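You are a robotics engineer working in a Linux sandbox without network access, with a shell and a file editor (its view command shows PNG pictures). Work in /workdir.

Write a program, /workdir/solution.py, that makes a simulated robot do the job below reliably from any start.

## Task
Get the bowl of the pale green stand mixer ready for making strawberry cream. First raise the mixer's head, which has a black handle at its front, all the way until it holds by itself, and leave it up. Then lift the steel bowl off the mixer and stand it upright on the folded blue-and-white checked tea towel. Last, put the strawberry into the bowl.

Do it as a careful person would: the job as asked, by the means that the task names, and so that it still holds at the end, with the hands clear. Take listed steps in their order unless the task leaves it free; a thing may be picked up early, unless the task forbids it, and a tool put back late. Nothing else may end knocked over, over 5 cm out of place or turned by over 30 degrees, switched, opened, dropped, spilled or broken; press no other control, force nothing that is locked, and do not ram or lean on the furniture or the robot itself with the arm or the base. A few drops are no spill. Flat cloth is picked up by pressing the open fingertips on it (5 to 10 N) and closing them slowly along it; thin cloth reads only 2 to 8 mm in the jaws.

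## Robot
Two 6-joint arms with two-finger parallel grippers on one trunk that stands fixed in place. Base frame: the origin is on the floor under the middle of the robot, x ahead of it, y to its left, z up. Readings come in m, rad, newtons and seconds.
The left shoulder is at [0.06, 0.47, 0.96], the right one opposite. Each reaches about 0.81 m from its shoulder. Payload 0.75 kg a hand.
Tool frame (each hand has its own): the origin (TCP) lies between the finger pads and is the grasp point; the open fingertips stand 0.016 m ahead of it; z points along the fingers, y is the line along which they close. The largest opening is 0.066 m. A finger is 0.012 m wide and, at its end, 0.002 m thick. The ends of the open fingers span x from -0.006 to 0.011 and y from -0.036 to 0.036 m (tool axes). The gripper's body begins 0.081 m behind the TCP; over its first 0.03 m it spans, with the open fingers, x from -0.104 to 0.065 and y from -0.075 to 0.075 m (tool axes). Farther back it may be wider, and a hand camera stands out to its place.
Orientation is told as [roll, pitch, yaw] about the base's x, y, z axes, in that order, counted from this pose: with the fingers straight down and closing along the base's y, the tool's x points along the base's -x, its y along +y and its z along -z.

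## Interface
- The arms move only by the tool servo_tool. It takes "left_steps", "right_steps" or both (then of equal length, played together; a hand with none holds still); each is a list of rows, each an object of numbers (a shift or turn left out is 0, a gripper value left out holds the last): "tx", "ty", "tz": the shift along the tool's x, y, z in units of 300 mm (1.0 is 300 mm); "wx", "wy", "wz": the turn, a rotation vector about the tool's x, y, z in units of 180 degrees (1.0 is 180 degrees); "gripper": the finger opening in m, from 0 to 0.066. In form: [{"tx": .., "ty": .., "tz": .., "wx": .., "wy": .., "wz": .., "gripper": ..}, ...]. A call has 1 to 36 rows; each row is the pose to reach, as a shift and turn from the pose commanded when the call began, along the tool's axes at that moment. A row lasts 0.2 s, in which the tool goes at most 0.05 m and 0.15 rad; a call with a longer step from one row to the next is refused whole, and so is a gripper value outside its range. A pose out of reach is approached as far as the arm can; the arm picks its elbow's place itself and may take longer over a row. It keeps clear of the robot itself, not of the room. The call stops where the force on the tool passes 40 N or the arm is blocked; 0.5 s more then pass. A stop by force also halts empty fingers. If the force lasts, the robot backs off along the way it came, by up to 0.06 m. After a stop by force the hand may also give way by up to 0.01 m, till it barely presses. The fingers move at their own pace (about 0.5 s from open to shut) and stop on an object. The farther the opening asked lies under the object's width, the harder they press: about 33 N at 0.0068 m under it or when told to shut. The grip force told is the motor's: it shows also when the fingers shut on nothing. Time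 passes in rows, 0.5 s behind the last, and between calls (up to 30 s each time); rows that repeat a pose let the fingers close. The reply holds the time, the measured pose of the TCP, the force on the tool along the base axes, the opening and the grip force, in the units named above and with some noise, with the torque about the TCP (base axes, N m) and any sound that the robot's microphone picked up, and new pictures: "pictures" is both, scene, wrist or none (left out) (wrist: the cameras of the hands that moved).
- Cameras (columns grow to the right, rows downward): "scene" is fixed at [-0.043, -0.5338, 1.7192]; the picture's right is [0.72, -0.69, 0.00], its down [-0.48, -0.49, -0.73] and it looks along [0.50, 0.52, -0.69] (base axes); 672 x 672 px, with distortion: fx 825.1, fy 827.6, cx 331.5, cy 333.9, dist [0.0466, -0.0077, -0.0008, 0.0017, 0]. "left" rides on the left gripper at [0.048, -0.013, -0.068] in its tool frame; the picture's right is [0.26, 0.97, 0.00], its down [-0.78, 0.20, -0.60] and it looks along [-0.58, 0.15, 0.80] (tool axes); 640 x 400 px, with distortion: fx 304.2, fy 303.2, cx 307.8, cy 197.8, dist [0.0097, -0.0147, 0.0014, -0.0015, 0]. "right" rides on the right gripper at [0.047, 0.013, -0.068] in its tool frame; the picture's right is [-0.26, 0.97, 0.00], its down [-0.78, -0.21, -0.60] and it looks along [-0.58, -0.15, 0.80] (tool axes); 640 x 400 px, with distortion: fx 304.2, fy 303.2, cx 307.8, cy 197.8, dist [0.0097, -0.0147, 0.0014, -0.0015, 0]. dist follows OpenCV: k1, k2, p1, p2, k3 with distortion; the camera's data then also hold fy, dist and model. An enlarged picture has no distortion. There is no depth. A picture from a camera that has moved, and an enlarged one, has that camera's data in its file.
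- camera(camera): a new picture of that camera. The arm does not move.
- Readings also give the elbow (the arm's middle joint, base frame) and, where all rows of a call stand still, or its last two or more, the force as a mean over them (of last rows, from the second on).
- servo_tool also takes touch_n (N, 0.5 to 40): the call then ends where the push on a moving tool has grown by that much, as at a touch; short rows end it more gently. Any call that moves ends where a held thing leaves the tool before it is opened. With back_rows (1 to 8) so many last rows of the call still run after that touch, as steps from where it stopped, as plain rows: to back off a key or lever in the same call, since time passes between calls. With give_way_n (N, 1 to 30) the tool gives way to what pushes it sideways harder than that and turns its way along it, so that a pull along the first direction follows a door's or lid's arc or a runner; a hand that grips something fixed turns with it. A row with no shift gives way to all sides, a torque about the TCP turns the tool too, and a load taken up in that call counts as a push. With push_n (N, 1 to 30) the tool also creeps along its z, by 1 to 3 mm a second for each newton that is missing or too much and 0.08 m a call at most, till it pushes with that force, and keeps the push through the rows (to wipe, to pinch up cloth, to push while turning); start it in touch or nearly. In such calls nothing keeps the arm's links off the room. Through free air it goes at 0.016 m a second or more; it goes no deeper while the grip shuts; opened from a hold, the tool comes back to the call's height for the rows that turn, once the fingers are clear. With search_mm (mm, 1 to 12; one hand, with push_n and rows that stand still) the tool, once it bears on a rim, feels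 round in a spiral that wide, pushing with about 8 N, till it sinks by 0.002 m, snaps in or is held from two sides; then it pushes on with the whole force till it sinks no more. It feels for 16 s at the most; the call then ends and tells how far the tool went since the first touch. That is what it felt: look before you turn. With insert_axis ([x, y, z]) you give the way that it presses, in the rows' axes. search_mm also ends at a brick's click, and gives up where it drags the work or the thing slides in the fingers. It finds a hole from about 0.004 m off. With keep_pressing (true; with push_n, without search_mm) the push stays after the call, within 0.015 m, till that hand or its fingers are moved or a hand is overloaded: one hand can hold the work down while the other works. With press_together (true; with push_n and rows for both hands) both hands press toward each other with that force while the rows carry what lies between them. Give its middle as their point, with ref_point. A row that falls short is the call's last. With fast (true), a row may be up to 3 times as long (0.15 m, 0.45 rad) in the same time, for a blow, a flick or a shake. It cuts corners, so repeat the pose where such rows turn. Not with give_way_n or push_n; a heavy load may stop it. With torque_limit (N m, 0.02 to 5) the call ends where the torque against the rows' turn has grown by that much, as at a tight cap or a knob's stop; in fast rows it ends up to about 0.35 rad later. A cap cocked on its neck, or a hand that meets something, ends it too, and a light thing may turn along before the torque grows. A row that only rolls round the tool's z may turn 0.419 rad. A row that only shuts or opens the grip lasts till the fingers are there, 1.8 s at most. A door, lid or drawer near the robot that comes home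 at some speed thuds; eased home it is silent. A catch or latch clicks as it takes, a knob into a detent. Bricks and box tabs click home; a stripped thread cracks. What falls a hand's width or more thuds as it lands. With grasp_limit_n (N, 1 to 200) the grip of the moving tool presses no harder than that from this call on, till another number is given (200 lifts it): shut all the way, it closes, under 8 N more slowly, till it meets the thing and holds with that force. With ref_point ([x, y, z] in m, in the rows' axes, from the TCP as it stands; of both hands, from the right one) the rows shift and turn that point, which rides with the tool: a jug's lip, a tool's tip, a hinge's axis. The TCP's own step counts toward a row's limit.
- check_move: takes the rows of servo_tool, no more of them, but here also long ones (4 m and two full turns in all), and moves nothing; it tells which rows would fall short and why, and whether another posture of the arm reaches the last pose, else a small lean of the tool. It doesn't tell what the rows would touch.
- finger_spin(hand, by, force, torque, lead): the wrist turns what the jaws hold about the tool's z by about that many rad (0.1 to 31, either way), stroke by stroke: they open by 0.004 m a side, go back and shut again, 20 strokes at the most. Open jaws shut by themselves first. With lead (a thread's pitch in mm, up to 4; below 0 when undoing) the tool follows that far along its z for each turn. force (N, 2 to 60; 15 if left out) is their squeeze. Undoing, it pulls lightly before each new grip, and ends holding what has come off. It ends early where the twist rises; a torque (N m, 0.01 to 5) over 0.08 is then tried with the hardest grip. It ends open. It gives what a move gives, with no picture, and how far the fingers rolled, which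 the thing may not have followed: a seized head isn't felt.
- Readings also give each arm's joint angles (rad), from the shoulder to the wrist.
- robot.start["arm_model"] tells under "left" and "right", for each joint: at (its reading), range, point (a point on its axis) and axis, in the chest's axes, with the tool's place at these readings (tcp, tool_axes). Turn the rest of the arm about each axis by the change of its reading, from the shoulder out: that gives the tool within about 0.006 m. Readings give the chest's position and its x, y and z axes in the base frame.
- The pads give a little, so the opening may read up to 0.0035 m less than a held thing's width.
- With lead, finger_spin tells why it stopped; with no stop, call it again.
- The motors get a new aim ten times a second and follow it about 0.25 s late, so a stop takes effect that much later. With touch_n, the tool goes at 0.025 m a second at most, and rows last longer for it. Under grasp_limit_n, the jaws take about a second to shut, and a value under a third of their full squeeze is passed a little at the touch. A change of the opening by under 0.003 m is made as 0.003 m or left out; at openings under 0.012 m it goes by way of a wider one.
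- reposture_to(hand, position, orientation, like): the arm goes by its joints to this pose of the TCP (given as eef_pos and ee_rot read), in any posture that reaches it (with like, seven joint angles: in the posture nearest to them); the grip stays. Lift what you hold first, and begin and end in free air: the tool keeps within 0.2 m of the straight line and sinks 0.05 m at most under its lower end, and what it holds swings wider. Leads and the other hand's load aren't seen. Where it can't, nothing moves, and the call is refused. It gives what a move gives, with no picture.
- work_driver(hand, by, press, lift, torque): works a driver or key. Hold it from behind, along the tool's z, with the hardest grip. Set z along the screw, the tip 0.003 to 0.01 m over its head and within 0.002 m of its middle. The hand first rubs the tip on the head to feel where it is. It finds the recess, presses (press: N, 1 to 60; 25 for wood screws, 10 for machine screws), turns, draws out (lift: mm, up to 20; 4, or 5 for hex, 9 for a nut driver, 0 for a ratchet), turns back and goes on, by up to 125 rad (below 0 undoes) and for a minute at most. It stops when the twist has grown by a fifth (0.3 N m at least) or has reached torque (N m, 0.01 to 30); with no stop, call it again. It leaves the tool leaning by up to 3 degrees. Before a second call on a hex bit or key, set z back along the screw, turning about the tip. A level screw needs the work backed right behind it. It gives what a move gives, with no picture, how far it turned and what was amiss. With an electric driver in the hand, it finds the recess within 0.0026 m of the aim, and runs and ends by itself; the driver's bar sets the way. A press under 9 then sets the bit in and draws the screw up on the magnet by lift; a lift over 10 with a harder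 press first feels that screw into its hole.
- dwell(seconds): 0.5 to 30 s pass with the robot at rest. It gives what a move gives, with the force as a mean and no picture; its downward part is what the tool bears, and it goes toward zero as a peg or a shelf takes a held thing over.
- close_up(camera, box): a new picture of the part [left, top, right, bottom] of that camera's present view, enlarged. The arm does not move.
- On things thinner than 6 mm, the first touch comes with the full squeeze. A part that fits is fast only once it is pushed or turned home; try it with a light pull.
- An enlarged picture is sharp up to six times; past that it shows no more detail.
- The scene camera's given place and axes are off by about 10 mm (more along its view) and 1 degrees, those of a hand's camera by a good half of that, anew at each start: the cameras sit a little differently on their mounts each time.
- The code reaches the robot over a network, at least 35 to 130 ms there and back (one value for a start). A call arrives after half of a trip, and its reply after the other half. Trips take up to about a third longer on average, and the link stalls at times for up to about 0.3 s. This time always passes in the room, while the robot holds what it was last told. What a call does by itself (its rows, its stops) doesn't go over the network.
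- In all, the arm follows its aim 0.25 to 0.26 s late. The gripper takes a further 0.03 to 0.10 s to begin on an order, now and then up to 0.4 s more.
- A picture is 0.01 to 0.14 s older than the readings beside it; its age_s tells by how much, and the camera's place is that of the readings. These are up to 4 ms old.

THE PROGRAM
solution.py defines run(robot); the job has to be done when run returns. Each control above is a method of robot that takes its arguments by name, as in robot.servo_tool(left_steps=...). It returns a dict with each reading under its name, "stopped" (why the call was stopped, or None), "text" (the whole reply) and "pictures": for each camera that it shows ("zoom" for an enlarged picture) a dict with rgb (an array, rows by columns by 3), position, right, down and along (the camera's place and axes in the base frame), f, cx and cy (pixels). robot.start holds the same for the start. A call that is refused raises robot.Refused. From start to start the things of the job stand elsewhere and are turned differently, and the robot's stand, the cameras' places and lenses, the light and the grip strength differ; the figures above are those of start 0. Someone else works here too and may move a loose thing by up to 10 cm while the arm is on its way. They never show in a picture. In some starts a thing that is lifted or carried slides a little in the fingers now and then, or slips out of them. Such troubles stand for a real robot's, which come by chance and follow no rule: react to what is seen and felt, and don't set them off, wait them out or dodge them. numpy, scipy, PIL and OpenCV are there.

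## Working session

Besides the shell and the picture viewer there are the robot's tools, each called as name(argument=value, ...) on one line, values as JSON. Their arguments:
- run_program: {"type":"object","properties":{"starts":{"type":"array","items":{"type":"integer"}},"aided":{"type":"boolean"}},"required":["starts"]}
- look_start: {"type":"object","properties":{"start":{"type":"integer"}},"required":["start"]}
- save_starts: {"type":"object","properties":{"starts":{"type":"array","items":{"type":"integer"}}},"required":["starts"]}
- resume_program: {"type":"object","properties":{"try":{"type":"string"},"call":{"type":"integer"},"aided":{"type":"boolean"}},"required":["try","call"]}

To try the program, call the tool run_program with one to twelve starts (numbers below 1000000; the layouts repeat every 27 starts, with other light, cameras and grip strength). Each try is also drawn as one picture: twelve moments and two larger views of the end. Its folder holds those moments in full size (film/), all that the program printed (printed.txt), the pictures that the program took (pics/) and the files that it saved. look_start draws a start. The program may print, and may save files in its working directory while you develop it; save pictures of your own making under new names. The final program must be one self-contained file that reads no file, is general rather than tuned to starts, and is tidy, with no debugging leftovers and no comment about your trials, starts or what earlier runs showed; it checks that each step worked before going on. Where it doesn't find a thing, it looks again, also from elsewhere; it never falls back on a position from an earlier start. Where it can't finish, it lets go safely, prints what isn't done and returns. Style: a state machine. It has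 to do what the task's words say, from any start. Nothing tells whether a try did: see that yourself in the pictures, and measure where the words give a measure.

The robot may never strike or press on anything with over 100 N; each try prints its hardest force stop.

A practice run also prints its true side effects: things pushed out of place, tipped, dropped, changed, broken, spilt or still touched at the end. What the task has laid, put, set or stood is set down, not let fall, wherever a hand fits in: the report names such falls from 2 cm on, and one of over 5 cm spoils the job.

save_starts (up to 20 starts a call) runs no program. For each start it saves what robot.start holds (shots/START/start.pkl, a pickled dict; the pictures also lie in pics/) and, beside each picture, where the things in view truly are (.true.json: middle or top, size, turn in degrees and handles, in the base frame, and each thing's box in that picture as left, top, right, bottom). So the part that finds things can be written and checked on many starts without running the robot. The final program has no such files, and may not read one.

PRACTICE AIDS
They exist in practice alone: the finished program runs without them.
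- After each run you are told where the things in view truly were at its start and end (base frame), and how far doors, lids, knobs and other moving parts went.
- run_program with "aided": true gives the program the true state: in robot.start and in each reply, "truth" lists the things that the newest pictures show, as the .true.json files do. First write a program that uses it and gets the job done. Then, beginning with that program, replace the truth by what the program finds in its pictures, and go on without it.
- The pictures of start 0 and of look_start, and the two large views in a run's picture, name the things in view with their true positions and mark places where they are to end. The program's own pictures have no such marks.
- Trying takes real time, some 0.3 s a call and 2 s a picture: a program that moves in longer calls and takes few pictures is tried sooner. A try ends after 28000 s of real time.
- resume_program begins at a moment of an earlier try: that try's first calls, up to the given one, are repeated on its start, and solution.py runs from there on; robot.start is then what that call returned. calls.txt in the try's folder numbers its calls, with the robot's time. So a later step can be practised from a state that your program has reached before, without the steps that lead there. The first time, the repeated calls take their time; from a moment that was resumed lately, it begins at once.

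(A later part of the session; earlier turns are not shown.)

```bash
cd /workdir/dev; cat e_world.py; cat z_dev.py
```

```text
# ---------------------------------------------------------------- what is known


class Estimate:
    """A Kalman filter for the mixer's place and for how far the joint readings and the cameras are off."""

    JOINTS = [0.025] * 3 + [0.045] * 3
    HAND_CAMERA = [0.0055] * 3 + [0.007] * 3
    SPREADS = {"left": JOINTS, "right": JOINTS, "left camera": HAND_CAMERA, "right camera": HAND_CAMERA,
               "scene camera": [0.009, 0.009, 0.012] + [0.012] * 3, "mixer": [0.02] * 3 + [0, 0, 0.07]}

    def __init__(self):
        self.slices = {name: slice(6 * k, 6 * k + 6) for k, name in enumerate(self.SPREADS)}
        self.x = np.zeros(6 * len(self.slices))
        self.cover = np.diag(np.ravel(list(self.SPREADS.values())) ** 2)
        self.guess_mixer(pose())

    def __getitem__(self, name):
        return self.x[self.slices[name]]

    def guess_mixer(self, mixer):
        self.mixer, self.base = mixer, inv(mixer)

    def loosen(self, name, share):
        part = self.slices[name]
        self.cover[part, part] += np.diag(np.multiply(self.SPREADS[name], share) ** 2)

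    def with_error(self, name, camera):
        return camera @ nudged(pose(), self[name + " camera"])

    def varied(self, change):
        other = copy.copy(self)
        other.x = self.x + change
        other.base = inv(nudged(self.mixer, other["mixer"]))
        return other

    def fit(self, view, camera, outlines, noise):
        """Fits outlines to a view whose pose is camera(estimate); gives the fit and the estimate after it."""
        start = camera(self)
        slope = np.column_stack([gap(start, camera(self.varied(d))) for d in np.eye(len(self.x)) * 1e-4]) * 1e4
        before = slope @ self.cover @ slope.T + np.diag(np.repeat(noise, 3) ** 2)
        spread = np.linalg.cholesky(before)
        fit = Fit(view.seen_from(start), outlines, spread, start[:3, 3])
        after = spread @ inv(fit.knowledge + np.eye(6)) @ spread.T
        gain = self.cover @ slope.T @ inv(before)
        result = self.varied(gain @ fit.x)
        result.cover = self.cover - gain @ (before - after) @ gain.T
        return fit, result

    def correct(self, miss, doubt):
        """Takes in that the number miss(estimate) is zero, to within doubt."""
        slope = np.array([miss(self.varied(d)) - miss(self) for d in np.eye(len(self.x)) * 1e-4]) * 1e4
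        gain = self.cover @ slope / (slope @ self.cover @ slope + doubt ** 2)
        self.adopt(self.varied(-gain * miss(self)))
        self.cover = self.cover - np.outer(gain, slope @ self.cover)

    def adopt(self, other):
        self.__dict__.update(other.__dict__)


class World:
    """Where the things are, in the mixer's frame."""

    def __init__(self):
        self.column, self.foot = Solid(COLUMN), Solid(FOOT)
        self.set_head(0.0)
        self.set_bowl(pose(SEAT))
        self.towel = self.berry = None

    def set_head(self, angle):
        self.angle, self.head_pose = angle, pose(axes=about_y(-angle))
        rod = np.vstack([HANDLE + d * HANDLE_RADIUS for d in np.vstack([np.eye(3), -np.eye(3)])])
        self.head, self.hub, self.beater, self.handle = (
            Solid(placed(self.head_pose, points)) for points in (HEAD, HUB, BEATER, rod))

    @property
    def head_front(self):
        return placed(self.head_pose, [0.25, 0, 0])

    def set_bowl(self, rim):
        self.bowl, self.bowl_hull = rim, Solid(placed(rim, BOWL))

    def with_bowl(self, rim):
        other = copy.copy(self)
        other.set_bowl(rim)
        return other

    def in_bowl(self, point):
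        return norm(point[:2] - self.bowl[:2, 3]) < 0.75 * BOWL_RADIUS and point[2] > self.bowl[2, 3] - BOWL_DEPTH

    def level_under(self, middle, radius):
        """The height of the highest thing, bowl and berry aside, under a disc."""
        points = middle * FLAT + ring(radius, TABLE + 0.018, 16)
        if self.foot.distance(points).min() < 0:
            return SEAT_TOP if norm((middle - SEAT) * FLAT) < SEAT_RADIUS + radius else FOOT_TOP
        return TABLE + TOWEL_HEIGHT * (self.towel is not None and self.off_towel(points).min() < TOWEL_SIDE / 2)

    def off_towel(self, points):
        """How far each point lies from the towel's middle, along its sides."""
        return np.abs(placed(inv(self.towel), points)[..., :2]).max(-1)

    def in_sight(self, eye, points, but=None):
        solids = [s for s in (self.head, self.hub, self.column, self.foot, self.bowl_hull) if s is not but]
        return ~np.any([solid.hides(eye, points, -0.003) for solid in solids], 0)

    def outlines(self, *names):
        """A function that gives the named things' visible outlines for a view."""
        def for_view(view):
            eye, result = view.eye, {}
            for name in names:
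                if name == "head":
                    cue, rows = "green", self.head.outline(eye, 0.006)
                elif name == "handle":
                    cue, rows = "dark", tube_outline(placed(self.head_pose, HANDLE), HANDLE_RADIUS, eye, 0.005)
                elif name == "foot":
                    cue, rows = "blue", self.foot.outline(eye, 0.025)
                elif name == "towel":
                    cue, rows = "blue", Solid(placed(self.towel, TOWEL)).outline(eye, 0.008)
                else:
                    cue, rows = "any", circle_outline(self.bowl, BOWL_RADIUS)
                result[name] = cue, rows[self.in_sight(eye, rows[:, 0])]
            return result
        return for_view

    def clearance(self, points, bowl=True, handle=True, berry=True, foot=True, table=True):
        """How far each point is from the nearest thing, but for those named as False."""
        solids = [self.head, self.hub, self.beater, self.column] + [self.handle] * handle + [self.foot] * foot
        distances = [solid.distance(points) for solid in solids] + [points[:, 2] - TABLE] * table
        if bowl:
            local = placed(inv(self.bowl), points)
            section = np.column_stack([norm(local[:, :2], axis=1), local[:, 2]])[:, None] - BOWL_WALL[:-1]
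            pieces = np.diff(BOWL_WALL, axis=0)
            share = np.clip((section * pieces).sum(2) / (pieces * pieces).sum(1), 0, 1)
            distances.append(norm(section - share[..., None] * pieces, axis=2).min(1))
            distances.append(norm(points[:, None] - placed(self.bowl, BOWL_HANDLE), axis=2).min(1) - 0.006)
        if berry and self.berry is not None:
            distances.append(norm(points - self.berry, axis=1) - BERRY_RADIUS)
        return np.min(distances, 0)


# ---------------------------------------------------------------- finding things


def blobs(mask, least):
    """The pixels of each patch of a mask that has at least that many, the largest first."""
    count, labels, stats, _ = cv2.connectedComponentsWithStats(mask.astype(np.uint8))
    order = [k for k in 1 + np.argsort(-stats[1:, 4]) if stats[k, 4] >= least]
    return [np.argwhere(labels == k)[:, ::-1] for k in order[:8]]


def mixer_guesses(view, world):
    """Likely poses of the shut mixer, in the frame of the view's camera."""
    green = cv2.GaussianBlur(view.maps["green"], (0, 0), 2)
    level = (np.median(green) + 2 * np.percentile(green, 98.5)) / 3
    hinge_height = USUAL_TABLE_HEIGHT - TABLE
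    outlines = world.outlines("head", "handle", "rim", "foot")
    shifts = lattice((-0.15, 0.15), (-0.08, 0.08), (0, 0), 0.01)
    guesses = []
    for pixels in blobs(green > level, 1200)[:2]:
        middle = view.at_height([pixels.mean(0)], hinge_height + 0.07)[0] * FLAT + UP * hinge_height
        blur = round(0.006 * view.focal[0] / norm(middle - view.eye)) + 1
        for yaw in np.arange(0, 360, 10) * DEG:
            mixer = pose(middle - 0.12 * heading(yaw), about_z(yaw))
            local = view.seen_from(inv(mixer) @ view.camera)
            score = np.zeros(len(shifts))
            for cue, rows in outlines(local).values():
                if len(rows):
                    spots = local.project(rows[:, :1] + shifts).swapaxes(1, 2)
                    score += local.edge_score(cue, spots, local.normals(rows), blur) - 0.3 * len(rows)
            guesses.append((score.max(), mixer @ pose(shifts[score.argmax()])))
    guesses = [mixer for _, mixer in sorted(guesses, key=lambda guess: -guess[0])]
    return guesses[:4] + [mixer for mixer in guesses[4:] if mixer[:3, 0] @ guesses[0][:3, 0] < 0][:2]


def find_towel(view, world):
    """The towel's pose, or None. A square is matched to the checks in a plan view of the table."""
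    cell, span = 0.004, 0.8
    grid = lattice((-span, span), (-span, span), (TABLE + 0.012, TABLE + 0.012), cell + 1e-9)
    side = round(np.sqrt(len(grid)))
    u, v = view.project(grid).astype(np.float32).T.reshape(2, side, side)
    blue, dark = (cv2.remap(view.maps[name], u, v, cv2.INTER_LINEAR) for name in ("blue", "dark"))
    seen = view.shows(grid, 1)
    seen[seen] = world.in_sight(view.eye, grid[seen])
    seen, uncovered = seen.reshape(side, side), view.shows(grid).reshape(side, side)
    texture = cv2.blur(np.abs(blue - cv2.blur(blue, (7, 7))), (5, 5))
    checks = seen & (cv2.dilate(blue * seen, np.ones((5, 5))) > 0.25) & (texture > 0.1) & (cv2.blur(dark, (5, 5)) < -1.9)
    votes = np.where(checks, 1, -1.0 * (seen & uncovered)).astype(np.float32)
    area = (TOWEL_SIDE / cell) ** 2
    best = (0.25 * area, None)
    offsets = lattice((-0.12, 0.12), (-0.12, 0.12), (0, 0), cell + 1e-9)
    for yaw in np.arange(0, 90, 7.5) * DEG:
        square = np.abs(offsets @ about_z(yaw)).max(1) < TOWEL_SIDE / 2
        score = cv2.filter2D(votes, -1, square.reshape(round(np.sqrt(len(square))), -1).astype(np.float32))
        if score.max() > best[0]:
            best = (score.max(), pose(grid[score.argmax()] * FLAT + UP * TABLE, about_z(yaw)))
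    if best[1] is None:
        return None
    if world.towel is not None:
        if votes.ravel()[world.off_towel(grid) < TOWEL_SIDE / 2].sum() > best[0] - 0.12 * area:
            return world.towel
    trial = copy.copy(world)
    trial.towel = best[1]
    spread = np.diag([0.008, 0.008, 0, 0, 0, 0.08])[:, [0, 1, 5]]
    fit = Fit(view, trial.outlines("towel"), spread, trial.towel[:3, 3])
    if fit.holds("towel", 20, 0.4):
        return fit.carry(trial.towel)
    return trial.towel if best[0] > 0.7 * area else None


def find_head(view, world):
    """The head's angle, or None."""
    options = []
    for angle in np.arange(0, 55, 10) * DEG:
        trial = copy.copy(world)
        trial.set_head(angle)
        fit = Fit(view, trial.outlines("head", "handle"), np.diag([0.002, 0.002, 0.002, 0.01, 0.06, 0.01]), np.zeros(3))
        if fit.holds("head", 25, 0.5):
            options.append((fit.found["head"] / (fit.tried["head"] + 20), angle + fit.x[4]))
    return max(options)[1] if options else None


def fit_bowl(view, world, guess, spreads, pivot):
    """The bowl's pose near a guess, off by about these shifts and turns about a pivot; or None."""
    fit = Fit(view, world.with_bowl(guess).outlines("rim"), np.diag(spreads), pivot)
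    return fit.carry(guess) if fit.holds("rim", 28, 0.7) else None


def find_bowl(view, world):
    """The pose of the bowl, standing or leaning about where it was last known or on the towel; or None."""
    for (shift, tilt), place in itertools.product(((0.012, 0.024), (0.04, 0.08), (0.04, 0.25)), (world.bowl, world.towel)):
        foot = place[:3, 3] * FLAT + UP * world.level_under(place[:3, 3], 0.03)
        guess = pose(foot + UP * BOWL_HEIGHT, about_z(azimuth(world.bowl[:3, 0])))
        bowl = fit_bowl(view, world, guess, [shift, shift, shift / 6, tilt, tilt, 0.001], foot)
        if bowl is not None:
            return bowl
    return None


def find_bowl_and_towel(view, world):
    """The bowl's pose and that of the towel, which lies as before unless it is seen elsewhere; or None."""
    bowl = find_bowl(view, world)
    if bowl is None:
        return None
    towel = find_towel(view, world.with_bowl(bowl))
    return bowl, world.towel if towel is None else towel


def berry_sightings(view):
    """For each round red patch: the ray to its middle and its distance, were it the strawberry."""
    sightings = []
    for pixels in blobs(view.maps["red"] > 0.75, 30):
        rays = view.rays(cv2.convexHull(pixels.astype(np.int32))[:, 0])
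        ray = unit(rays.mean(0))
        across = tool_axes(ray, view.camera[:3, 0])
        flat = (rays @ across)[:, :2].astype(np.float32) * 1000
        (x, y), radius = cv2.minEnclosingCircle(flat)
        area = cv2.contourArea(flat)
        if area > 1.3 * radius ** 2:
            sightings.append((unit(across @ [x, y, 1000]), 1000 * np.sqrt(BERRY_AREA / area)))
    return sightings


def find_berry(view, world):
    """The middle of the strawberry, lying in the bowl or on whatever else is there; or None."""
    for ray, distance in berry_sightings(view):
        def at_level(level):
            return view.eye + ray * (level + 0.5 * BERRY_HEIGHT - view.eye[2]) / min(ray[2], -1e-3)

        at_rim, on_floor = (at_level(world.bowl[2, 3] - depth) for depth in (0.5 * BERRY_HEIGHT, BOWL_DEPTH))
        if norm(at_rim[:2] - world.bowl[:2, 3]) < BOWL_RADIUS:
            if world.in_bowl(on_floor):
                return on_floor
            continue
        for level in (TABLE, TABLE + TOWEL_HEIGHT, FOOT_TOP, SEAT_TOP):
            berry = at_level(level)
            if abs(world.level_under(berry, 0.0) - level) < 0.001 and 0.75 < distance / norm(berry - view.eye) < 1.4:
                return berry
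    return None


# ================= dev only
import pickle, base64, time as _time, traceback
np.set_printoptions(suppress=True, linewidth=220)
RESUME = None
import builtins
def print(*a):
    with open('log.txt', 'a') as f: builtins.print(*a, file=f)
class Spy:
    def __init__(s, robot): s.r = robot; s.start = robot.start; s.Refused = robot.Refused; s.n = 0; s.truth = {}; s.note(robot.start); s.job = None
    def note(s, r):
        for t in r.get('truth') or []: s.truth[t['name']] = t
    def __getattr__(s, name):
        def call(**kw):
            r = getattr(s.r, name)(**kw); s.n += 1; s.note(r); s.last = r
            if name == 'reposture_to': print('* skip_to', r['stopped'])
            if name == 'servo_tool':
                k = 'left' if 'left_steps' in kw else 'right'
                ex = [l.replace('the force on the tool passed its limit at 40 N (the readings are from after the stop)', 'FORCE').replace('; the commanded pose is now the measured one', '').replace(' (left hand)', '').replace(' (right hand)', '')[:150] for l in r['text'].split('\n') if l and not l.startswith(('t:', 'left_', 'right_', 'chest', 'right joints', 'left joints', 'stops so'))]
                s.line = f"   #{s.n} t={r['t']:.0f} {k[0]} rows={len(kw[k+'_steps'])} F={r[k+'_wrist_force']} w={r[k+'_width']} g={r[k+'_grasp_force']}" + (f' {ex}' if ex else '')
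            return r
        return call
_command = Arm.command
def command(self, rows, **o):
    try: r = _command(self, rows, **o)
    except Trouble: print(getattr(self.robot, 'line', '')); raise
    print(self.robot.line, 'p', (self.tool[:3, 3]*1e3).round().astype(int), 'q', self.joints.round(2)); return r
def torques(arm, r):
    q = arm.reading; T = linkage(q)[2]
    J = np.column_stack([gap(T, linkage(q + d)[2]) for d in np.eye(6)*1e-5])*1e5
    return -J.T @ np.r_[r[arm.side + '_wrist_force'], r[arm.side + '_moment']]
_follow = Arm.follow
VERBOSE = False
def follow(self, aims, pace):
    ok = _follow(self, aims, pace)
    if VERBOSE: print('      lead', ((self.aim - self.reading)*1e3).round().astype(int))
    return ok
Arm.follow = follow
Arm.command = command
LAST = [None]; STOP_AT = None
_efit = Estimate.fit
def efit(s, *a):
    r = _efit(s, *a); LAST[0] = r[0]; return r
Estimate.fit = efit
def traced(name, fmt):
    f = globals()[name]
    def g(*a):
        r = f(*a); print('*', name, None if r is None else fmt(r)); return r
    globals()[name] = g
mm = lambda v: (np.asarray(v)*1e3).round().astype(int)
traced('find_head', lambda a: round(a/DEG, 1)); traced('find_towel', lambda t: (mm(t[:2, 3]), round(azimuth(t[:3, 0])/DEG))); traced('find_berry', mm)
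traced('fit_bowl', lambda b: f'mid {mm(placed(b, [0, 0, -.075]))} foot {mm(placed(b, [0, 0, -.15]))} tilt {np.arccos(min(b[2, 2], 1))/DEG:.1f}')
_rg = Planner.rim_grip
def rg(s):
    g, q, goal = _rg(s); print('* rim_grip', g.arm.side, round(g.bearing/DEG), round(g.tilt/DEG), g.flip, round(g.lean/DEG), mm(goal[:3, 3]), round(azimuth(goal[:3, 0])/DEG)); return g, q, goal
Planner.rim_grip = rg
_bg = Planner.berry_grip
def bg(s):
    g, q = _bg(s); print('* berry_grip', g.arm.side, 'tilt', round(np.arccos(-g.axes[2, 2])/DEG), 'goal', mm(g.goal[:3, 3]), round(np.arccos(-g.goal[2, 2])/DEG), q.round(1), g.above.round(1)); return g, q
Planner.berry_grip = bg
_sh = World.set_head
class DevJob(Job):
    def push_handle(s, *a):
        r = Job.push_handle(s, *a); print('from', round(s.world.angle/DEG, 1)); return r
    def true_mixer(s):
        T = s.robot.truth
        if 'stand mixer head' not in T: return None
        H = T['stand mixer head']; return pose(H['pivot'], about_z(azimuth(np.cross(UP, H['axis']))))
    def draw(s, picture, view, outl, tag=''):
        im = (255*(picture['rgb'][..., ::-1]/255.)**.75).astype(np.uint8).copy()
        im[view.hidden > 0] = im[view.hidden > 0]*0.85+[30, 0, 0]
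        for name, (cue, rows) in outl.items():
            if len(rows):
                for p in view.project(rows[view.shows(rows[:, 0]), 0]): cv2.circle(im, tuple((p*8).astype(int)), 9, {'green': (0, 0, 255), 'dark': (0, 255, 255), 'any': (0, 255, 0), 'blue': (255, 0, 255)}[cue], -1, cv2.LINE_AA, 3)
        cv2.putText(im, f'{s.robot.n} {tag}', (4, 16), 0, 0.6, (0, 255, 255), 2); cv2.imwrite(f'fit_{s.robot.n:03d}.jpg', im)
    def picture(s, name):
        s.pic = Job.picture(s, name); return s.pic
    def look(s, name, things=LANDMARKS):
        before = {k: a.tool for k, a in s.arms.items()}
        view, ok = Job.look(s, name, things); f = LAST[0]; M = s.true_mixer()
        d = gap(before[name], s.arms[name].tool) if name != 'scene' else f.x
        print(f'  look#{s.robot.n}', name, ok, ' '.join(f'{k}:{f.found[k]}/{f.tried[k]}' for k in f.found), 'shift', (d[:3]*1e3).round(1), np.degrees(d[3:]).round(1), '|z|', norm(f.z).round(1), '' if M is None else 'mixer err '+str((gap(M, inv(s.estimate.base))*1e3).round()[[0, 1, 2, 5]]))
        s.draw(s.pic, f.view, f.outlines(f.view), name); return view, ok
    def true(s):
        T, M = s.robot.truth, s.true_mixer()
        if M is None: return ''
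        out = f"head {T['stand mixer head']['now']}"
        if 'mixer bowl' in T:
            b = T['mixer bowl']; yaw = b['yaw']*DEG - azimuth(M[:3, 0]); c = placed(inv(M), b['centre']) - 0.0185*heading(yaw)
            out += f" bowl {(c*1e3).round().astype(int)} tilt {b['tilt']} yaw {(yaw/DEG - 90 + 180) % 360 - 180:.0f} foot {b['foot_top_z'][0]}"
        for k in ('folded tea towel', 'hulled strawberry'):
            if k in T: out += f" {k.split()[-1]} {(placed(inv(M), T[k]['centre'])*1e3).round().astype(int)}"
        return out
    def move_bowl(s, way, tolerance):
        Job.move_bowl(s, way, tolerance); print('* moved', s.true(), 'nominal', (s.hold.bowl()[:3, 3]*1e3).round(), 'load', (s.hold.arm.load*1e3).round())
    def follow_berry(s, arm):
        b = arm.tool
        try: Job.follow_berry(s, arm)
        finally: print('* follow', mm(s.world.berry), 'shift', mm(gap(b, arm.tool)[:3]))
    def let_go(s):
        print('* let go', s.true()); Job.let_go(s)
    def dump(s, name):
        D = dict(est={k: getattr(s.estimate, k) for k in ('x', 'cover', 'mixer', 'base')}, world=(s.world.angle, s.world.bowl, s.world.towel, s.world.berry), truth=s.robot.truth, n=s.robot.n,
                 arms={k: {n: v for n, v in a.__dict__.items() if n not in ('robot', 'estimate')} for k, a in s.arms.items()},
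                 job={k: v for k, v in s.__dict__.items() if isinstance(v, (int, float, str, bool, list, dict, set, np.ndarray)) and k not in ('arms', 'pic')})
        if isinstance(getattr(s, 'hold', None), (RimGrip, HandleGrip, BerryGrip)): D['hold'] = (type(s.hold).__name__, s.hold.arm.side, {k: v for k, v in s.hold.__dict__.items() if k != 'arm'})
        pickle.dump(D, open(f'state_{s.robot.n:03d}_{name}.pkl', 'wb'))
    def perform(s, state):
        T = s.robot.truth
        print(f'== {state.__name__} call {s.robot.n} cpu {_time.process_time():.0f}', s.true()); s.dump(state.__name__)
        if state.__name__ == STOP_AT: return None
        return state()
def restore(spy):
    D = pickle.loads(base64.b64decode(RESUME)); s = object.__new__(DevJob); s.robot = spy; s.estimate = Estimate(); s.estimate.__dict__.update(D['est']); s.world = World(); s.__dict__.update(D['job'])
    s.world.set_head(D['world'][0]); s.world.set_bowl(D['world'][1]); s.world.towel, s.world.berry = D['world'][2:]; s.arms = {}; spy.truth = {**D['truth'], **spy.truth}; spy.n = D['n']
    for k, v in D['arms'].items(): a = s.arms[k] = object.__new__(Arm); a.__dict__.update(v); a.robot, a.estimate = spy, s.estimate
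    s.hold = None
    if 'done' not in D['job']: s.done = set(STEPS) - set(s.undone); s.tries = dict(head=1, bowl=0, berry=0)
    if 'hold' in D: s.hold = object.__new__(globals()[D['hold'][0]]); s.hold.__dict__.update(D['hold'][2]); s.hold.arm = s.arms[D['hold'][1]]
    for a in s.arms.values():
        if not hasattr(a, 'straight'): a.straight = STRAIGHT_ELBOW; a.sag = a.sag - droop(a.reading)
        a.__dict__.setdefault('burden', None); a.__dict__.setdefault('overloaded', False); a.signs = np.array([-1, 1, 1, -1, 1, -1]) if a.side == 'left' else np.ones(6); a.__dict__.setdefault('least_opening', 0.0); a.__dict__.setdefault('oriented', a.side == D.get('hold', (0, 0))[1])
    [a.read(spy.start) for a in s.arms.values()]; s.planner = Planner(s.world, s.arms); return s
def run(robot):
    spy = Spy(robot); job = restore(spy) if RESUME else DevJob(spy)
    if RESUME: job.find_mixer = getattr(job, FIRST)
    try: job.run()
    except Exception: print(traceback.format_exc())
    job.dump('end')
```

```bash
cd /workdir/dev; cat f_plan.py
```

```text
# ---------------------------------------------------------------- planning

FULL_STRETCH = 0.595
LEVER = 0.06
BOWL_LIFT, BERRY_GRIP_RISE, BERRY_DROP = 0.025, 0.005, 0.01
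FINGER_SPLAY, WALL_SLOPE = 5.5 * DEG, 3 * DEG
JOINT_COST = np.array([2, 2, 1.5, 0.7, 0.7, 0.4])


def between(a, b, pitch=0.012):
    """Poses on the straight way from a to b, without a."""
    step = gap(a, b)
    count = int(max(norm(step[:3]), 0.2 * norm(step[3:])) / pitch) + 1
    return [nudged(a, step * (k + 1) / count) for k in range(count)]


def along(tools, pitch=0.012):
    return [tools[0]] + [tool for a, b in zip(tools, tools[1:]) for tool in between(a, b, pitch)]


def backed(tool, distance):
    return shifted(tool, -distance * tool[:3, 2])


def overreach(arm, tool):
    """How far a pose lies beyond the arm's reach; negative within it."""
    return norm(backed(tool, HAND_LENGTH)[:3, 3] - arm.root[:3, 3]) - FULL_STRETCH


def within_reach(arm, tool):
    outward = unit(backed(tool, HAND_LENGTH)[:3, 3] - arm.root[:3, 3])
    return shifted(tool, -max(overreach(arm, tool), 0) * outward)


def travel(a, b):
    return np.abs(a - b) @ JOINT_COST


def cheapest(options):
    """The option whose first item is least, or None."""
    return min(options, key=lambda option: option[0], default=None)


def by_cost(options):
    return sorted(options, key=lambda option: option[0])


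def leaning(bearing, tilt):
    """The hand pointing down, tilted toward a bearing, and closing level."""
    return tool_axes(heading(bearing) * np.sin(tilt) - UP * np.cos(tilt), heading(bearing + np.pi / 2))


def room_in_bowl(points):
    """How far points, given in the bowl's frame, lie inside its wall or above its rim."""
    radius, z = norm(points[..., :2], axis=-1), points[..., 2]
    walls = [((radius - r) * dz - (z - height) * dr) / np.hypot(dr, dz)
             for (r, height), (dr, dz) in zip(BOWL_WALL, np.diff(BOWL_WALL, axis=0))]
    return np.where(z < 0, np.min(walls, 0), np.hypot(np.maximum(BOWL_RADIUS - radius, 0), z))


def way_up(tool):
    """The way on which a hand leaves the strawberry's place, on the table or in the bowl."""
    higher = shifted(tool, 0.05 * UP)
    return [tool, higher, backed(higher, 0.1)]


def raising_direction(point):
    return unit(np.cross(point, [0, 1, 0]))


class HandleGrip:
    """A hold on the head's handle: on its bar from the front, or on its corner from the side."""

    opening = 0.024

    def __init__(self, arm, side, first, last, flip):
        self.arm, self.side, self.first, self.last, self.flip = arm, side, first, last, flip
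        bar, corner = (0.311, 0.008 * np.sign(arm.root[1, 3]), 0.056), (0.299, 0.029 * side, 0.056)
        self.point = self.home = np.array(corner if side else bar)

    def go_on_from(self, angle):
        """Counts from where the hand is now, but does not let a hold on the corner creep off it."""
        self.point = about_y(angle) @ self.arm.tool[:3, 3]
        if self.side:
            self.point = self.home + np.clip(self.point - self.home, [-0.003, -0.003, -1], [0.003, 0.003, 1])

    def tool(self, angle, lever=0.0):
        """The hand's pose at that angle of the head; lever tips its fingers toward the way the handle goes."""
        head = about_y(-angle)
        point = head @ self.point
        slant = self.first + (self.last - self.first) * angle / HEAD_TRAVEL
        if self.side:
            axes = head @ tool_axes([-np.sin(slant), -self.side * np.cos(slant), 0], self.flip * UP)
        else:
            pointing = unit((point - self.arm.root[:3, 3]) * FLAT) * np.cos(slant) + UP * np.sin(slant)
            axes = tool_axes(pointing, self.flip * np.cross(pointing, [0, 1, 0]))
        return pose(point, turn(lever * np.cross(axes[:, 2], raising_direction(point))) @ axes)

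    def arc(self, start, end, lever=0.0):
        angles = np.linspace(start, end, int(abs(end - start) / (2.5 * DEG)) + 2)
        return [within_reach(self.arm, self.tool(angle, lever)) for angle in angles]

    def way_out(self, world):
        self.point = about_y(world.angle) @ self.arm.tool[:3, 3]
        tool = self.tool(world.angle)
        return [tool, backed(tool, 0.04), shifted(backed(tool, 0.09), 0.02 * UP)]


class RimGrip:
    """A pinch on the bowl's wall at a bearing, the hand tilted along the rim and its inner finger a chord of the wall."""

    opening = 0.036
    DEPTH, CHORD = 0.048, 0.009

    def __init__(self, arm, bearing, tilt, flip):
        self.arm, self.bearing, self.tilt, self.flip = arm, bearing, tilt, flip
        self.lean = 0.0
        self.in_bowl = self.approach(0.0, 0.27 * abs(tilt) - 4 * DEG)

    def approach(self, back, lean):
        """A pose in the bowl's frame on the way to the pinch: drawn back and leaning outward."""
        radial = heading(self.bearing)
        tangent = np.cross(UP, radial)
        upward = UP * np.cos(WALL_SLOPE + lean) + radial * np.sin(WALL_SLOPE + lean)
        normal = np.cross(tangent, upward)
        on_wall = upward * np.cos(self.tilt) + tangent * np.sin(self.tilt)
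        pointing = -on_wall * np.cos(FINGER_SPLAY) - normal * np.sin(FINGER_SPLAY)
        crossing = (BOWL_RADIUS - 0.002) * radial + tangent * self.CHORD * np.sin(self.tilt)
        tip = crossing - on_wall * (self.DEPTH - back)
        return pose(tip - 0.016 * pointing, tool_axes(pointing, self.flip * normal))

    def tool(self, bowl):
        """The hand's pose that holds the bowl so; it leans outward by as much as the bowl sags in the pinch."""
        return bowl @ self.in_bowl

    def bowl(self):
        """Where the held bowl is."""
        return self.arm.tool @ inv(self.in_bowl)

    def way_in(self, bowl):
        return [bowl @ self.approach(self.DEPTH + above, share * self.lean)
                for above, share in ((0.07, 1), (0.02, 1), (-0.015, 0.5), (-self.DEPTH, 0))]

    def way_out(self, world):
        return self.way_in(self.arm.tool @ inv(self.approach(0.0, 0.0)))[::-1]


class BerryGrip:
    """A light hold on the strawberry, the pose in which it is to be put down and a posture above that."""

    opening = 0.046

    def __init__(self, arm, axes, goal, above):
        self.arm, self.axes, self.goal, self.above = arm, axes, goal, above

    def tool(self, berry):
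        return pose(berry + UP * BERRY_GRIP_RISE, self.axes)

    def way_out(self, world):
        return way_up(self.arm.tool)


class Planner:
    def __init__(self, world, arms):
        self.world, self.arms = world, arms
        self.chance = np.random.default_rng(0)

    def hand_room(self, tool, opening=OPEN, world=None, **touching):
        """The hand's least distance from the things; the fingers may touch what is named as False."""
        world = world or self.world
        tips = placed(tool, fingers(opening).reshape(-1, 3))
        return min(world.clearance(placed(tool, HAND_BODY)).min(), world.clearance(tips, **touching).min())

    def room(self, arm, q, opening=OPEN, world=None, **touching):
        """The same for the whole arm, which also keeps off the parked other arm and the robot's stand."""
        tool, line = arm.parts(q)
        other = next(a for a in self.arms.values() if a is not arm)
        other_tool, other_line = other.parts(other.parked)
        mine = np.vstack([line, placed(tool, HAND_BODY[::7]), tool[:3, 3]])
        theirs = np.vstack([other_line, placed(other_tool, HAND_BODY[::7]), other_tool[:3, 3]])
        apart = norm(mine[:, None] - theirs, axis=2).min() - 2 * LINK_RADIUS
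        off_stand = min(arm.off_stand(line[4:]) - 0.02, arm.off_stand(placed(tool, HAND_BODY)))
        links = (world or self.world).clearance(line).min() - LINK_RADIUS
        return min(self.hand_room(tool, opening, world, **touching), links, apart, off_stand)

    def route(self, arm, goal, margin=0.04):
        """Joint angles that lead to the goal through free air, or None."""
        start = arm.joints
        ends = [(q, self.room(arm, q, arm.opening)) for q in (start, goal)]

        def free(a, b):
            steps = np.linspace(a, b, int(travel(a, b) / 0.12) + 3)[1:-1]
            for q in self.chance.permutation(steps):
                needed = min(margin, *[room - 0.004 + 0.03 * travel(q, end) for end, room in ends])
                if self.room(arm, q, arm.opening) < needed:
                    return False
            return True

        if free(start, goal):
            return [goal]
        stray = np.array([0.3, 0.35, 0.35, 0.4, 0.5, 0.4])
        ways = [[start + (goal - start) * share + self.chance.normal(size=6) * stray * self.chance.uniform(0.2, 1.5)
                 for share in shares] for shares in [(0.5,), (0.2,), (0.8,), (0.1, 0.9), (0, 1)] * 150]
        ways = [way + [goal] for way in ways if (np.array(way) > JOINT_LOW).all() and (np.array(way) < JOINT_HIGH).all()]
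        for way in sorted(ways, key=lambda way: sum(map(travel, [start] + way, way))):
            if all(self.room(arm, q, arm.opening) > margin for q in way[:-1]) and all(map(free, [start] + way, way)):
                return way
        return None

    def viewpoints(self, arm, target, distance, margin):
        """Joint angles from which the hand's camera has the target between the fingers, the nearest first."""
        ray = unit([0, -0.25, 1])
        sight = tool_axes(ray, np.array([0.0, 1, 0]))
        options = []
        slopes = (70, 85) if self.world.bowl_hull.distance(target) < -0.01 else (35, 50, 65, 80)
        for bearing, slope, roll in itertools.product(range(0, 360, 20), slopes, range(0, 360, 30)):
            outward = heading(bearing * DEG) * np.cos(slope * DEG) + UP * np.sin(slope * DEG)
            axes = tool_axes(-outward, heading(bearing * DEG + np.pi / 2)) @ about_z(roll * DEG) @ sight.T
            options += arm.postures(pose(target + distance * outward, axes) @ inv(arm.mount))
        for q in sorted(options, key=lambda q: travel(q, arm.joints) + 3 * max(0.4 - abs(q[4]), 0)):
            if self.room(arm, q) > margin:
                yield q

    def handle_grip(self):
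        """The best hold for raising the head from where it is, with the posture to start from."""
        worlds = [copy.copy(self.world) for _ in range(4)]
        for world, angle in zip(worlds, np.linspace(self.world.angle, HEAD_TRAVEL, 4)):
            world.set_head(angle)
        styles = [(0, first, last) for first in (-30, -15, 0) for last in range(-30, 25, 5) if last >= first]
        styles += [(side, slant, slant) for side in (1, -1) for slant in (0, 5, 10, 15, 20)]
        best = (-np.inf, None, None)
        for arm, (side, first, last), flip in itertools.product(self.arms.values(), styles, (1, -1)):
            grip = HandleGrip(arm, side, first * DEG, last * DEG, flip)
            tools = [grip.tool(world.angle) for world in worlds]
            beyond = max(overreach(arm, tool) for tool in tools)
            if beyond > 0.035 or (not side and max(abs(tool[1, 2]) for tool in tools) > 0.6):
                continue
            room = min(self.hand_room(tools[0], 0.04, handle=False),
                       *[self.hand_room(tool, 0.02, world, handle=False) for tool, world in zip(tools, worlds)])
            for q in arm.postures(backed(tools[0], 0.09)):
                path = arm.trace(tools[:1] + grip.arc(self.world.angle, HEAD_TRAVEL), q)
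                if path is not None:
                    score = (min(room, 0.012) - 0.15 * max(beyond + 0.08, 0) - 0.004 * abs(side)
                             - 0.0005 * (travel(arm.joints, q) + sum(map(travel, path, path[1:]))))
                    best = max(best, (score, grip, q), key=lambda option: option[0])
        if best[1] is None:
            raise Trouble("no hand reaches the head's handle")
        return best[1:]

    def bowl_ways(self, goal):
        """Ways for the bowl from where it is to above a goal: straight, and round the mixer's column and beater."""
        ends = (self.world.bowl, goal)
        level = max(self.world.level_under(bowl[:3, 3], 0.075) for bowl in along(ends, 0.03))
        first, last = (pose(bowl[:3, 3] * FLAT + UP * (level + BOWL_HEIGHT + BOWL_LIFT), bowl[:3, :3]) for bowl in ends)
        for corners in ((), ((0.2, 0.8),), ((-0.2, 0.05), (-0.2, 0.5), (0.3, 0.9))):
            yield along([first] + [nudged(first, gap(first, last) * [x, y, 0, y, y, y]) for x, y in corners] + [last], 0.03)

    def bowl_goals(self, grip, turns):
        """For each turn of the bowl, how badly a grip stands it on the towel, and where."""
        spot = self.world.towel[:3, 3] + UP * (TOWEL_HEIGHT + BOWL_HEIGHT)
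        for yaw in turns * DEG:
            goal = pose(spot, about_z(azimuth(self.world.bowl[:3, 0]) + yaw))
            tool = grip.tool(goal)
            beyond = overreach(grip.arm, tool)
            short = max(beyond + 0.015, 0)
            yield (short + 0.15 * max(beyond + 0.07, 0) + 0.004 * abs(yaw),
                   shifted(goal, short * unit((grip.arm.root[:3, 3] - tool[:3, 3]) * FLAT)))

    def carrying(self, grip, goal, q):
        """The best way to carry the bowl to a goal from a posture at its rim, after its cost; or None."""
        emptied, body = self.world.with_bowl(shifted(goal, UP)), np.vstack([BOWL[:60], BOWL_HANDLE])
        best = (np.inf, None)
        for way in self.bowl_ways(goal):
            room = emptied.clearance(np.vstack([placed(bowl, body) for bowl in way]), foot=False, table=False).min()
            path = room > 0.005 and grip.arm.trace([within_reach(grip.arm, grip.tool(bowl)) for bowl in way + [goal]], q)
            if path:
                room = min(room, *[self.room(grip.arm, posture, 0.01, emptied) for posture in path])
                shoulder_rise = q[1] - min(posture[1] for posture in path)
                cost = (max(0.022 - room, 0) + 0.1 * (room < 0.005) + 0.1 * shoulder_rise
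                        + 0.001 * sum(map(travel, [q] + path, path)))
                best = cheapest([best, (cost, way)])
        return best

    def rim_entry(self, grip):
        """Sets the lean with which the hand best gets to its pinch; gives the room on that way."""
        options = []
        for grip.lean in np.array([0, 15, 30]) * DEG:
            way = along(grip.way_in(self.world.bowl), 0.025)
            room = min(self.hand_room(tool, grip.opening, bowl=False) for tool in way)
            options.append((min(room, 0.015) - 0.006 * grip.lean, room, grip.lean))
        _, room, grip.lean = max(options)
        return room

    def rim_grip(self):
        """The best pinch for taking the bowl to the towel: the grip, the posture to start from and the bowl's goal."""
        bowl, options = self.world.bowl, []
        for arm, bearing, tilt, flip in itertools.product(self.arms.values(), range(0, 360, 15), range(-50, 51, 10), (1, -1)):
            grip = RimGrip(arm, bearing * DEG, tilt * DEG, flip)
            tool = bowl @ grip.approach(0.0, 0.0)
            beyond = overreach(arm, tool)
            if abs(bearing - 90) > 35 and beyond < -0.012 and arm.postures(tool):
                room = self.hand_room(tool, grip.opening, bowl=False)
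                strain = 0.6 * max(beyond + 0.09, 0) + 0.015 * grip.tilt ** 2 + max(0.015 - room, 0)
                options += [(strain + cost, grip, goal) for cost, goal in self.bowl_goals(grip, np.arange(-90, 91, 15)) if room > 0.005]
        best, entries = (np.inf, None, None, None), {}
        for cost, grip, goal in by_cost(options)[:1500]:
            if cost + 0.008 > best[0]:
                break
            if grip not in entries:
                entries[grip] = self.rim_entry(grip)
            way = grip.way_in(bowl)
            for q in grip.arm.postures(way[0]) if entries[grip] > 0.005 else ():
                path = grip.arm.trace(way, q)
                if path is not None and self.room(grip.arm, q) > 0.015:
                    total = (cost + max(0.012 - entries[grip], 0) + 0.001 * travel(grip.arm.joints, q)
                             + self.carrying(grip, goal, path[-1])[0])
                    best = cheapest([best, (total, grip, q, goal)])
        if best[1] is None:
            raise Trouble("no hand can take the bowl to the towel")
        return best[1:]

    def berry_picks(self, arm, berry):
        """Poses of the hand that hold the strawberry at a place on the table: each one's cost, and a posture before it."""
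        tips = fingers(OPEN).reshape(-1, 3)
        for bearing, tilt in itertools.product(np.arange(0, 360, 15) * DEG, np.array([0, 15, 30, 40, 50]) * DEG):
            for roll in (0, np.pi) if tilt else (0,):
                tool = pose(berry + UP * BERRY_GRIP_RISE, leaning(bearing, tilt) @ about_z(roll))
                way = [backed(tool, 0.1), backed(tool, 0.05)] + way_up(tool)[:2]
                beyond = max(overreach(arm, place) for place in way)
                if beyond > -0.005:
                    continue
                points = np.vstack([placed(place, np.vstack([HAND_BODY, tips])) for place in way])
                room = min(self.world.clearance(np.maximum(points, [-9, -9, TABLE + 0.012]), berry=False, table=False).min(),
                           2 * (placed(tool, HAND_BODY)[:, 2].min() - TABLE), arm.off_stand(points) - 0.01)
                for q in arm.postures(way[0]) if room > 0.008 else ():
                    if arm.trace(way, q) is not None and self.room(arm, q) > 0.015:
                        yield (0.3 * max(beyond + 0.09, 0) + 0.015 * tilt ** 2 + max(0.035 - room, 0)
                               + 0.002 * travel(arm.joints, q) + 0.02 * max(0.3 - abs(q[4]), 0)), tool, q

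    def berry_drops(self, arm):
        """Poses that hold the strawberry just over the bowl's floor: each one's cost, and a posture above it."""
        shifts = lattice((-0.048, 0.048), (-0.048, 0.048), (0, 0), 0.008)
        height = BERRY_HEIGHT / 2 + BERRY_GRIP_RISE + BERRY_DROP - BOWL_DEPTH
        shifts = shifts[norm(shifts, axis=1) < 0.049] + UP * height
        tips = fingers(BerryGrip.opening).reshape(-1, 3)

        def room_at(axes, places):
            body, fingertips = (room_in_bowl(part @ axes.T + places[:, None]).min(1) for part in (FINE_HAND_BODY, tips))
            return np.minimum(body, fingertips + 0.008)

        outward = azimuth(self.world.bowl[:3, 3] - arm.root[:3, 3])
        leans = [(0, 0)] + list(itertools.product(range(-60, 61, 30), (10, 17, 24, 31, 38)))
        for (bearing, tilt), roll in itertools.product(np.array(leans) * DEG, np.arange(0, 360, 30) * DEG):
            axes = leaning(outward + bearing, tilt) @ about_z(roll)
            shift = shifts[(np.minimum(room_at(axes, shifts), 0.02) - 0.03 * norm(shifts[:, :2], axis=1)).argmax()]
            room = room_at(axes, np.array([place[:3, 3] for place in along(way_up(pose(shift, axes)), 0.02)])).min()
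            way = way_up(pose(self.world.bowl[:3, 3] + shift, axes))[::-1]
            beyond = max(overreach(arm, place) for place in way)
            for q in arm.postures(way[0]) if beyond < -0.005 and room > 0.005 else ():
                if arm.trace(along(way, 0.04), q) is not None and self.room(arm, q, 0.03) > 0.02:
                    strain = 0.1 * max(beyond + 0.07, 0) + 0.02 * max(0.3 - abs(q[4]), 0)
                    yield strain + 2 * (0.02 - min(room, 0.02)), way[-1], q

    def berry_relays(self, arm, other):
        """Like berry_drops, for free places on the table, toward the towel, where the other hand can take over."""
        berry = self.world.berry
        for share, corner in itertools.product(np.arange(0.2, 0.9, 0.15), placed(self.world.towel, TOWEL[::2])):
            spot = berry + share * (corner - berry) * FLAT
            if self.world.level_under(spot, 0.045) == TABLE:
                onward = cheapest(self.berry_picks(other, spot))
                for cost, tool, q in self.berry_picks(arm, spot) if onward else ():
                    yield 0.1 + cost + onward[0], shifted(tool, UP * 0.003), q

    def berry_grip(self):
        """The best hold on the strawberry, bound for the bowl or for the other hand, and the posture to start from."""
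        picks = {arm: list(self.berry_picks(arm, self.world.berry)) for arm in self.arms.values()}
        drops = {arm: list(self.berry_drops(arm)) for arm in self.arms.values()}
        options = []
        for arm, other in itertools.permutations(self.arms.values()):
            pairs = itertools.product(picks[arm], drops[arm])
            if picks[arm] and drops[other] and not (drops[arm] or picks[other]):
                pairs = ((pick, relay) for relay in self.berry_relays(arm, other) for pick in picks[arm]
                         if np.allclose(pick[1][:3, :3], relay[1][:3, :3]))
            options += [(pick_cost + drop_cost + 0.002 * travel(q, above), arm, tool, q, goal, above)
                        for (pick_cost, tool, q), (drop_cost, goal, above) in pairs]
        if not options:
            raise Trouble("no hand can take the strawberry to the bowl")
        _, arm, tool, q, goal, above = cheapest(options)
        return BerryGrip(arm, tool[:3, :3], goal, above), q
```

```bash
cd /workdir/dev; sed -n 1,270p g_job.py
```

```text
# ---------------------------------------------------------------- the job

STEPS = {"head": "raising the mixer's head", "bowl": "standing the bowl on the towel",
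         "berry": "putting the strawberry into the bowl"}
MOST_TRIES, MOST_TROUBLES = 7, 25
MIXER = ("head", "handle", "foot")
LANDMARKS = MIXER + ("rim",)
HEAD_UP, HEAD_HOLDS = 46.5 * DEG, 44 * DEG
BOWL_CENTRED, BOWL_ON_TOWEL, BOWL_TILT = 0.02, 0.04, 6 * DEG
BERRY_FORCE = 6.0
LOOKOUTS = np.array([(0.0, -0.3, 1.5, 0, 1.1, 0), (0.6, -0.3, 1.5, 0, 0.9, 0), (1.0, -0.3, 1.5, 0, 1.1, 0)])


def first_found(results):
    return next((result for result in results if result is not None), None)


class Job:
    """A state machine: each state is a method that gives the next state.

    The checks of the three steps lead one to the next. They are gone through after each step and after any trouble.
    """

    def __init__(self, robot):
        self.robot = robot
        self.estimate, self.world = Estimate(), World()
        self.arms = {side: Arm(robot, side, self.estimate) for side in ("left", "right")}
        self.planner = Planner(self.world, self.arms)
        self.hold = self.goal = None
        self.tries = dict.fromkeys(STEPS, 0)
        self.done = set()

    # Looking

    def picture(self, name):
        return self.robot.camera(camera=name)["pictures"][name]

    def view(self, name, picture=None):
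        """A view through a camera, and that camera's pose as a function of the estimate."""
        picture = picture or self.picture(name)
        given = camera_pose(picture)
        occluders = [points for side, arm in self.arms.items() if side != name for points in arm.silhouettes()]
        if name == "scene":
            def camera(estimate):
                return estimate.base @ estimate.with_error(name, given)
        else:
            arm = self.arms[name]
            reading, root = arm.reading, pose(arm.shoulder)
            mount = inv(root @ linkage(reading)[2]) @ given
            occluders += list(placed(arm.tool, fingers(arm.opening, FINGER_WEDGE)))
            if isinstance(self.hold, BerryGrip) and arm.holding:
                occluders.append(placed(arm.tool, HELD_BERRY))

            def camera(estimate):
                return estimate.base @ root @ linkage(reading + estimate[name])[2] @ estimate.with_error(name, mount)
        return View(picture, camera(self.estimate), occluders), camera

    def calibrate_camera(self, arm, picture):
        """Finds how a hand's camera sits on its mount from where it sees the fingers."""
        wedges = [Solid(points) for points in fingers(arm.opening, FINGER_WEDGE)]

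        def outlines(view):
            rows = np.vstack([wedge.outline(view.eye, 0.002) for wedge in wedges])
            return {"fingers": ("any", rows[rows[:, 0, 2] > -0.03])}

        fit, after = self.estimate.fit(View(picture, arm.mount), lambda estimate: estimate.with_error(arm.side, arm.mount),
                                       outlines, (0.0005, 0.002))
        arm.calibrated = fit.holds("fingers", 40, 0.75)
        if arm.calibrated:
            self.estimate.adopt(after)

    def look(self, name, things=LANDMARKS):
        """Takes a picture and corrects the estimate by the known things in it; gives the view and if that worked."""
        picture = self.picture(name)
        if name != "scene" and not self.arms[name].calibrated and self.arms[name].opening > OPEN - 0.003:
            self.calibrate_camera(self.arms[name], picture)
        self.estimate.loosen("mixer" if name == "scene" else name, 0.05 if name == "scene" else 0.1)
        view, camera = self.view(name, picture)
        fit, after = self.estimate.fit(view, camera, self.world.outlines(*things), (0.001, 0.002 if name == "scene" else 0.004))
        if not (fit.holds(None, 22, 0.55) or fit.holds("rim", 14, 0.75)):
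            return view, False
        self.estimate.adopt(after)
        return fit.view, True

    def locate_mixer(self, name, picture=None):
        """Looks for the shut mixer anywhere in a picture, and for the towel and the strawberry round it."""
        view, camera = self.view(name, picture)

        def tried(guess):
            self.estimate.guess_mixer(guess)
            return self.estimate.fit(view, camera, self.world.outlines(*LANDMARKS), (0.001, 0.002))

        def support(option):
            fit = option[0]
            return sum(fit.found.values()) * (fit.holds("head", 40, 0.6) and fit.holds("rim", 15, 0.65))

        best = max(map(tried, mixer_guesses(view, self.world)), key=support, default=None)
        if not best or not support(best):
            self.estimate.guess_mixer(pose())
            return False
        fit, after = tried(inv(best[1].base))
        self.estimate.adopt(after)
        self.world.towel = find_towel(fit.view, self.world)
        self.world.berry = find_berry(fit.view, self.world)
        return True

    def inspect(self, arm, target, distance, things=LANDMARKS, tries=3, margin=0.09):
        """Looks at a target with a hand's camera, from one place after another."""
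        eyes = []
        for q in itertools.islice(self.planner.viewpoints(arm, target, distance, margin), 150):
            eye = (arm.tool_at(q) @ arm.mount)[:3, 3]
            if all(norm(eye - other) > 0.4 * distance for other in eyes):
                eyes.append(eye)
                if self.planner.route(arm, q):
                    self.go(arm, q)
                    yield self.look(arm.side, things)
                if len(eyes) == tries:
                    return

    def search(self, finder, targets, things=LANDMARKS):
        """What a finder makes out: in the scene camera, then there with the arms away, then in the hands' cameras."""
        def views():
            yield self.look("scene", things)[0]
            if self.park():
                yield self.look("scene", things)[0]
            for target in targets:
                for arm in sorted(self.arms.values(), key=lambda arm: norm(arm.root[:3, 3] - target)):
                    for view, _ in self.inspect(arm, target, 0.35, things, tries=2):
                        yield view

        return first_found(finder(view, self.world) for view in views())

    def get_bearings(self, arm, *targets):
        """Shows the mixer or its bowl to a hand's camera, so that this arm knows where it is."""
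        if not any([any(seen for _, seen in self.inspect(arm, target, 0.3)) for target in targets]):
            raise Trouble(f"the {arm.side} hand's camera does not make out the mixer")
        arm.oriented = True

    def plan(self, planning):
        """A plan that begins with a grip, made anew if that grip's arm first has to get its bearings."""
        plan = planning()
        if plan[0].arm.oriented:
            return plan
        self.get_bearings(plan[0].arm, self.world.head_front, self.world.bowl[:3, 3])
        return self.plan(planning)

    # Moving

    def settle(self, arm, goal, tolerance=0.003, **options):
        """Takes up what the soft joints have fallen short of a goal."""
        for _ in range(3):
            if norm(gap(arm.tool, arm.tool_at(goal)) * np.repeat([1, 0.1], 3)) < tolerance:
                return
            arm.play([goal], **options)

    def swing(self, arm, goal, margin=0.04, pace=1.0):
        """Goes to a posture through free air."""
        for _ in range(5):
            way = self.planner.route(arm, goal, margin)
            if way is None:
                raise Trouble(f"the {arm.side} arm has no free way")
            if arm.play(way, pace) and np.abs(arm.joints - goal).max() < 0.15:
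                return
        raise Trouble(f"the {arm.side} arm does not get through")

    def park(self, but=None):
        """Brings the arms back to where they rested at first; True if one had to move."""
        away = [arm for arm in self.arms.values() if arm is not but and np.abs(arm.joints - arm.parked).max() > 0.15]
        for arm in away:
            self.swing(arm, arm.parked)
        return bool(away)

    def go(self, arm, goal, **options):
        """Only one arm is at work at a time."""
        self.park(but=arm)
        self.swing(arm, goal, **options)

    def slide(self, arm, tools, pace=0.5, tolerance=0.003, **options):
        """Follows a run of poses that begins about where the hand is."""
        tools = [within_reach(arm, tool) for tool in along(tools)]
        for _ in range(8):
            path = arm.trace(tools, arm.joints)
            if path is None:
                raise Trouble(f"the {arm.side} arm cannot follow its way")
            if arm.play(path[1:] or path, pace, **options):
                return self.settle(arm, path[-1], tolerance, **options)
            if arm.joints[2] > max(arm.straight, STRAIGHT_ELBOW):
                break
            tools = tools[np.argmin([norm(gap(arm.tool, tool)[:3]) for tool in tools]):]
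        raise Trouble(f"the {arm.side} arm was stopped")

    def let_go(self):
        """Opens the hand that is at a thing and draws it back the way it came."""
        grip, arm = self.hold, self.hold.arm
        self.hold, arm.least_opening = None, 0.0
        arm.unload()
        arm.straight = STRAIGHT_ELBOW
        arm.open(grip.opening)
        for _ in range(2):
            with contextlib.suppress(Trouble):
                self.slide(arm, grip.way_out(self.world), 0.3, 0.02, hold_tip=True)
                break
        arm.open()

    def attempt(self, step, state):
        """The first state of a step that is not done, as long as it has tries left."""
        self.done.discard(step)
        self.tries[step] += 1
        return state if self.tries[step] <= MOST_TRIES else self.finish

    def give_up(self, step, reason):
        print(reason)
        self.done.discard(step)
        return self.finish

    # States: finding the mixer

    def find_mixer(self):
        for side, arm in self.arms.items():
            self.calibrate_camera(arm, self.robot.start["pictures"][side])
        if self.locate_mixer("scene", self.robot.start["pictures"]["scene"]):
            return self.attempt("head", self.grasp_handle)
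        for arm in self.arms.values():
            for lookout in LOOKOUTS:
                arm.play([lookout])
                if self.locate_mixer("scene") or self.locate_mixer(arm.side):
                    return self.attempt("head", self.grasp_handle)
            arm.play([arm.rest])
        print("The mixer was not found.")
        return self.report

    # States: the head

    def check_head(self):
        angle = self.search(find_head, [self.world.head_front], ("rim", "foot"))
        if angle is None:
            return self.give_up("head", "The mixer's head cannot be made out.")
        self.world.set_head(np.clip(angle, 0, HEAD_TRAVEL))
        if angle < (HEAD_HOLDS if "head" in self.done or self.tries["head"] > 3 else HEAD_UP):
            return self.attempt("head", self.grasp_handle)
        self.done.add("head")
        return self.check_bowl

    def grasp_handle(self):
        self.get_bearings(self.planner.handle_grip()[0].arm, self.world.head_front)
        grip, start = self.planner.handle_grip()
        arm, tool = grip.arm, grip.tool(self.world.angle)
        self.go(arm, start)
        self.look(arm.side)
        self.hold = grip
        self.slide(arm, [backed(tool, 0.09), backed(tool, 0.045)])
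        self.look(arm.side)
        arm.open(0.04)
        self.slide(arm, [backed(tool, 0.045), backed(tool, 0.03)])
        self.slide(arm, [backed(tool, 0.03), tool], pace=0.3)
        if not arm.grasp(0.003, 0.018):
            raise Trouble("the fingers missed the handle")
        return self.raise_head

    def push_handle(self, step, lever=0.0):
        """Carries the held handle on by a step, the arm bearing against it along its arc only; False if stopped."""
        grip, arm, angle = self.hold, self.hold.arm, self.world.angle
        grip.go_on_from(angle)
        path = arm.trace(grip.arc(angle, angle + step, lever), arm.joints)
        if path is None:
            return False
        arm.direct_load(raising_direction(arm.tool[:3, 3]), 0.062)
        arm.sag[2] -= 0.0002 * max(arm.stretching_force - 5, 0)
```

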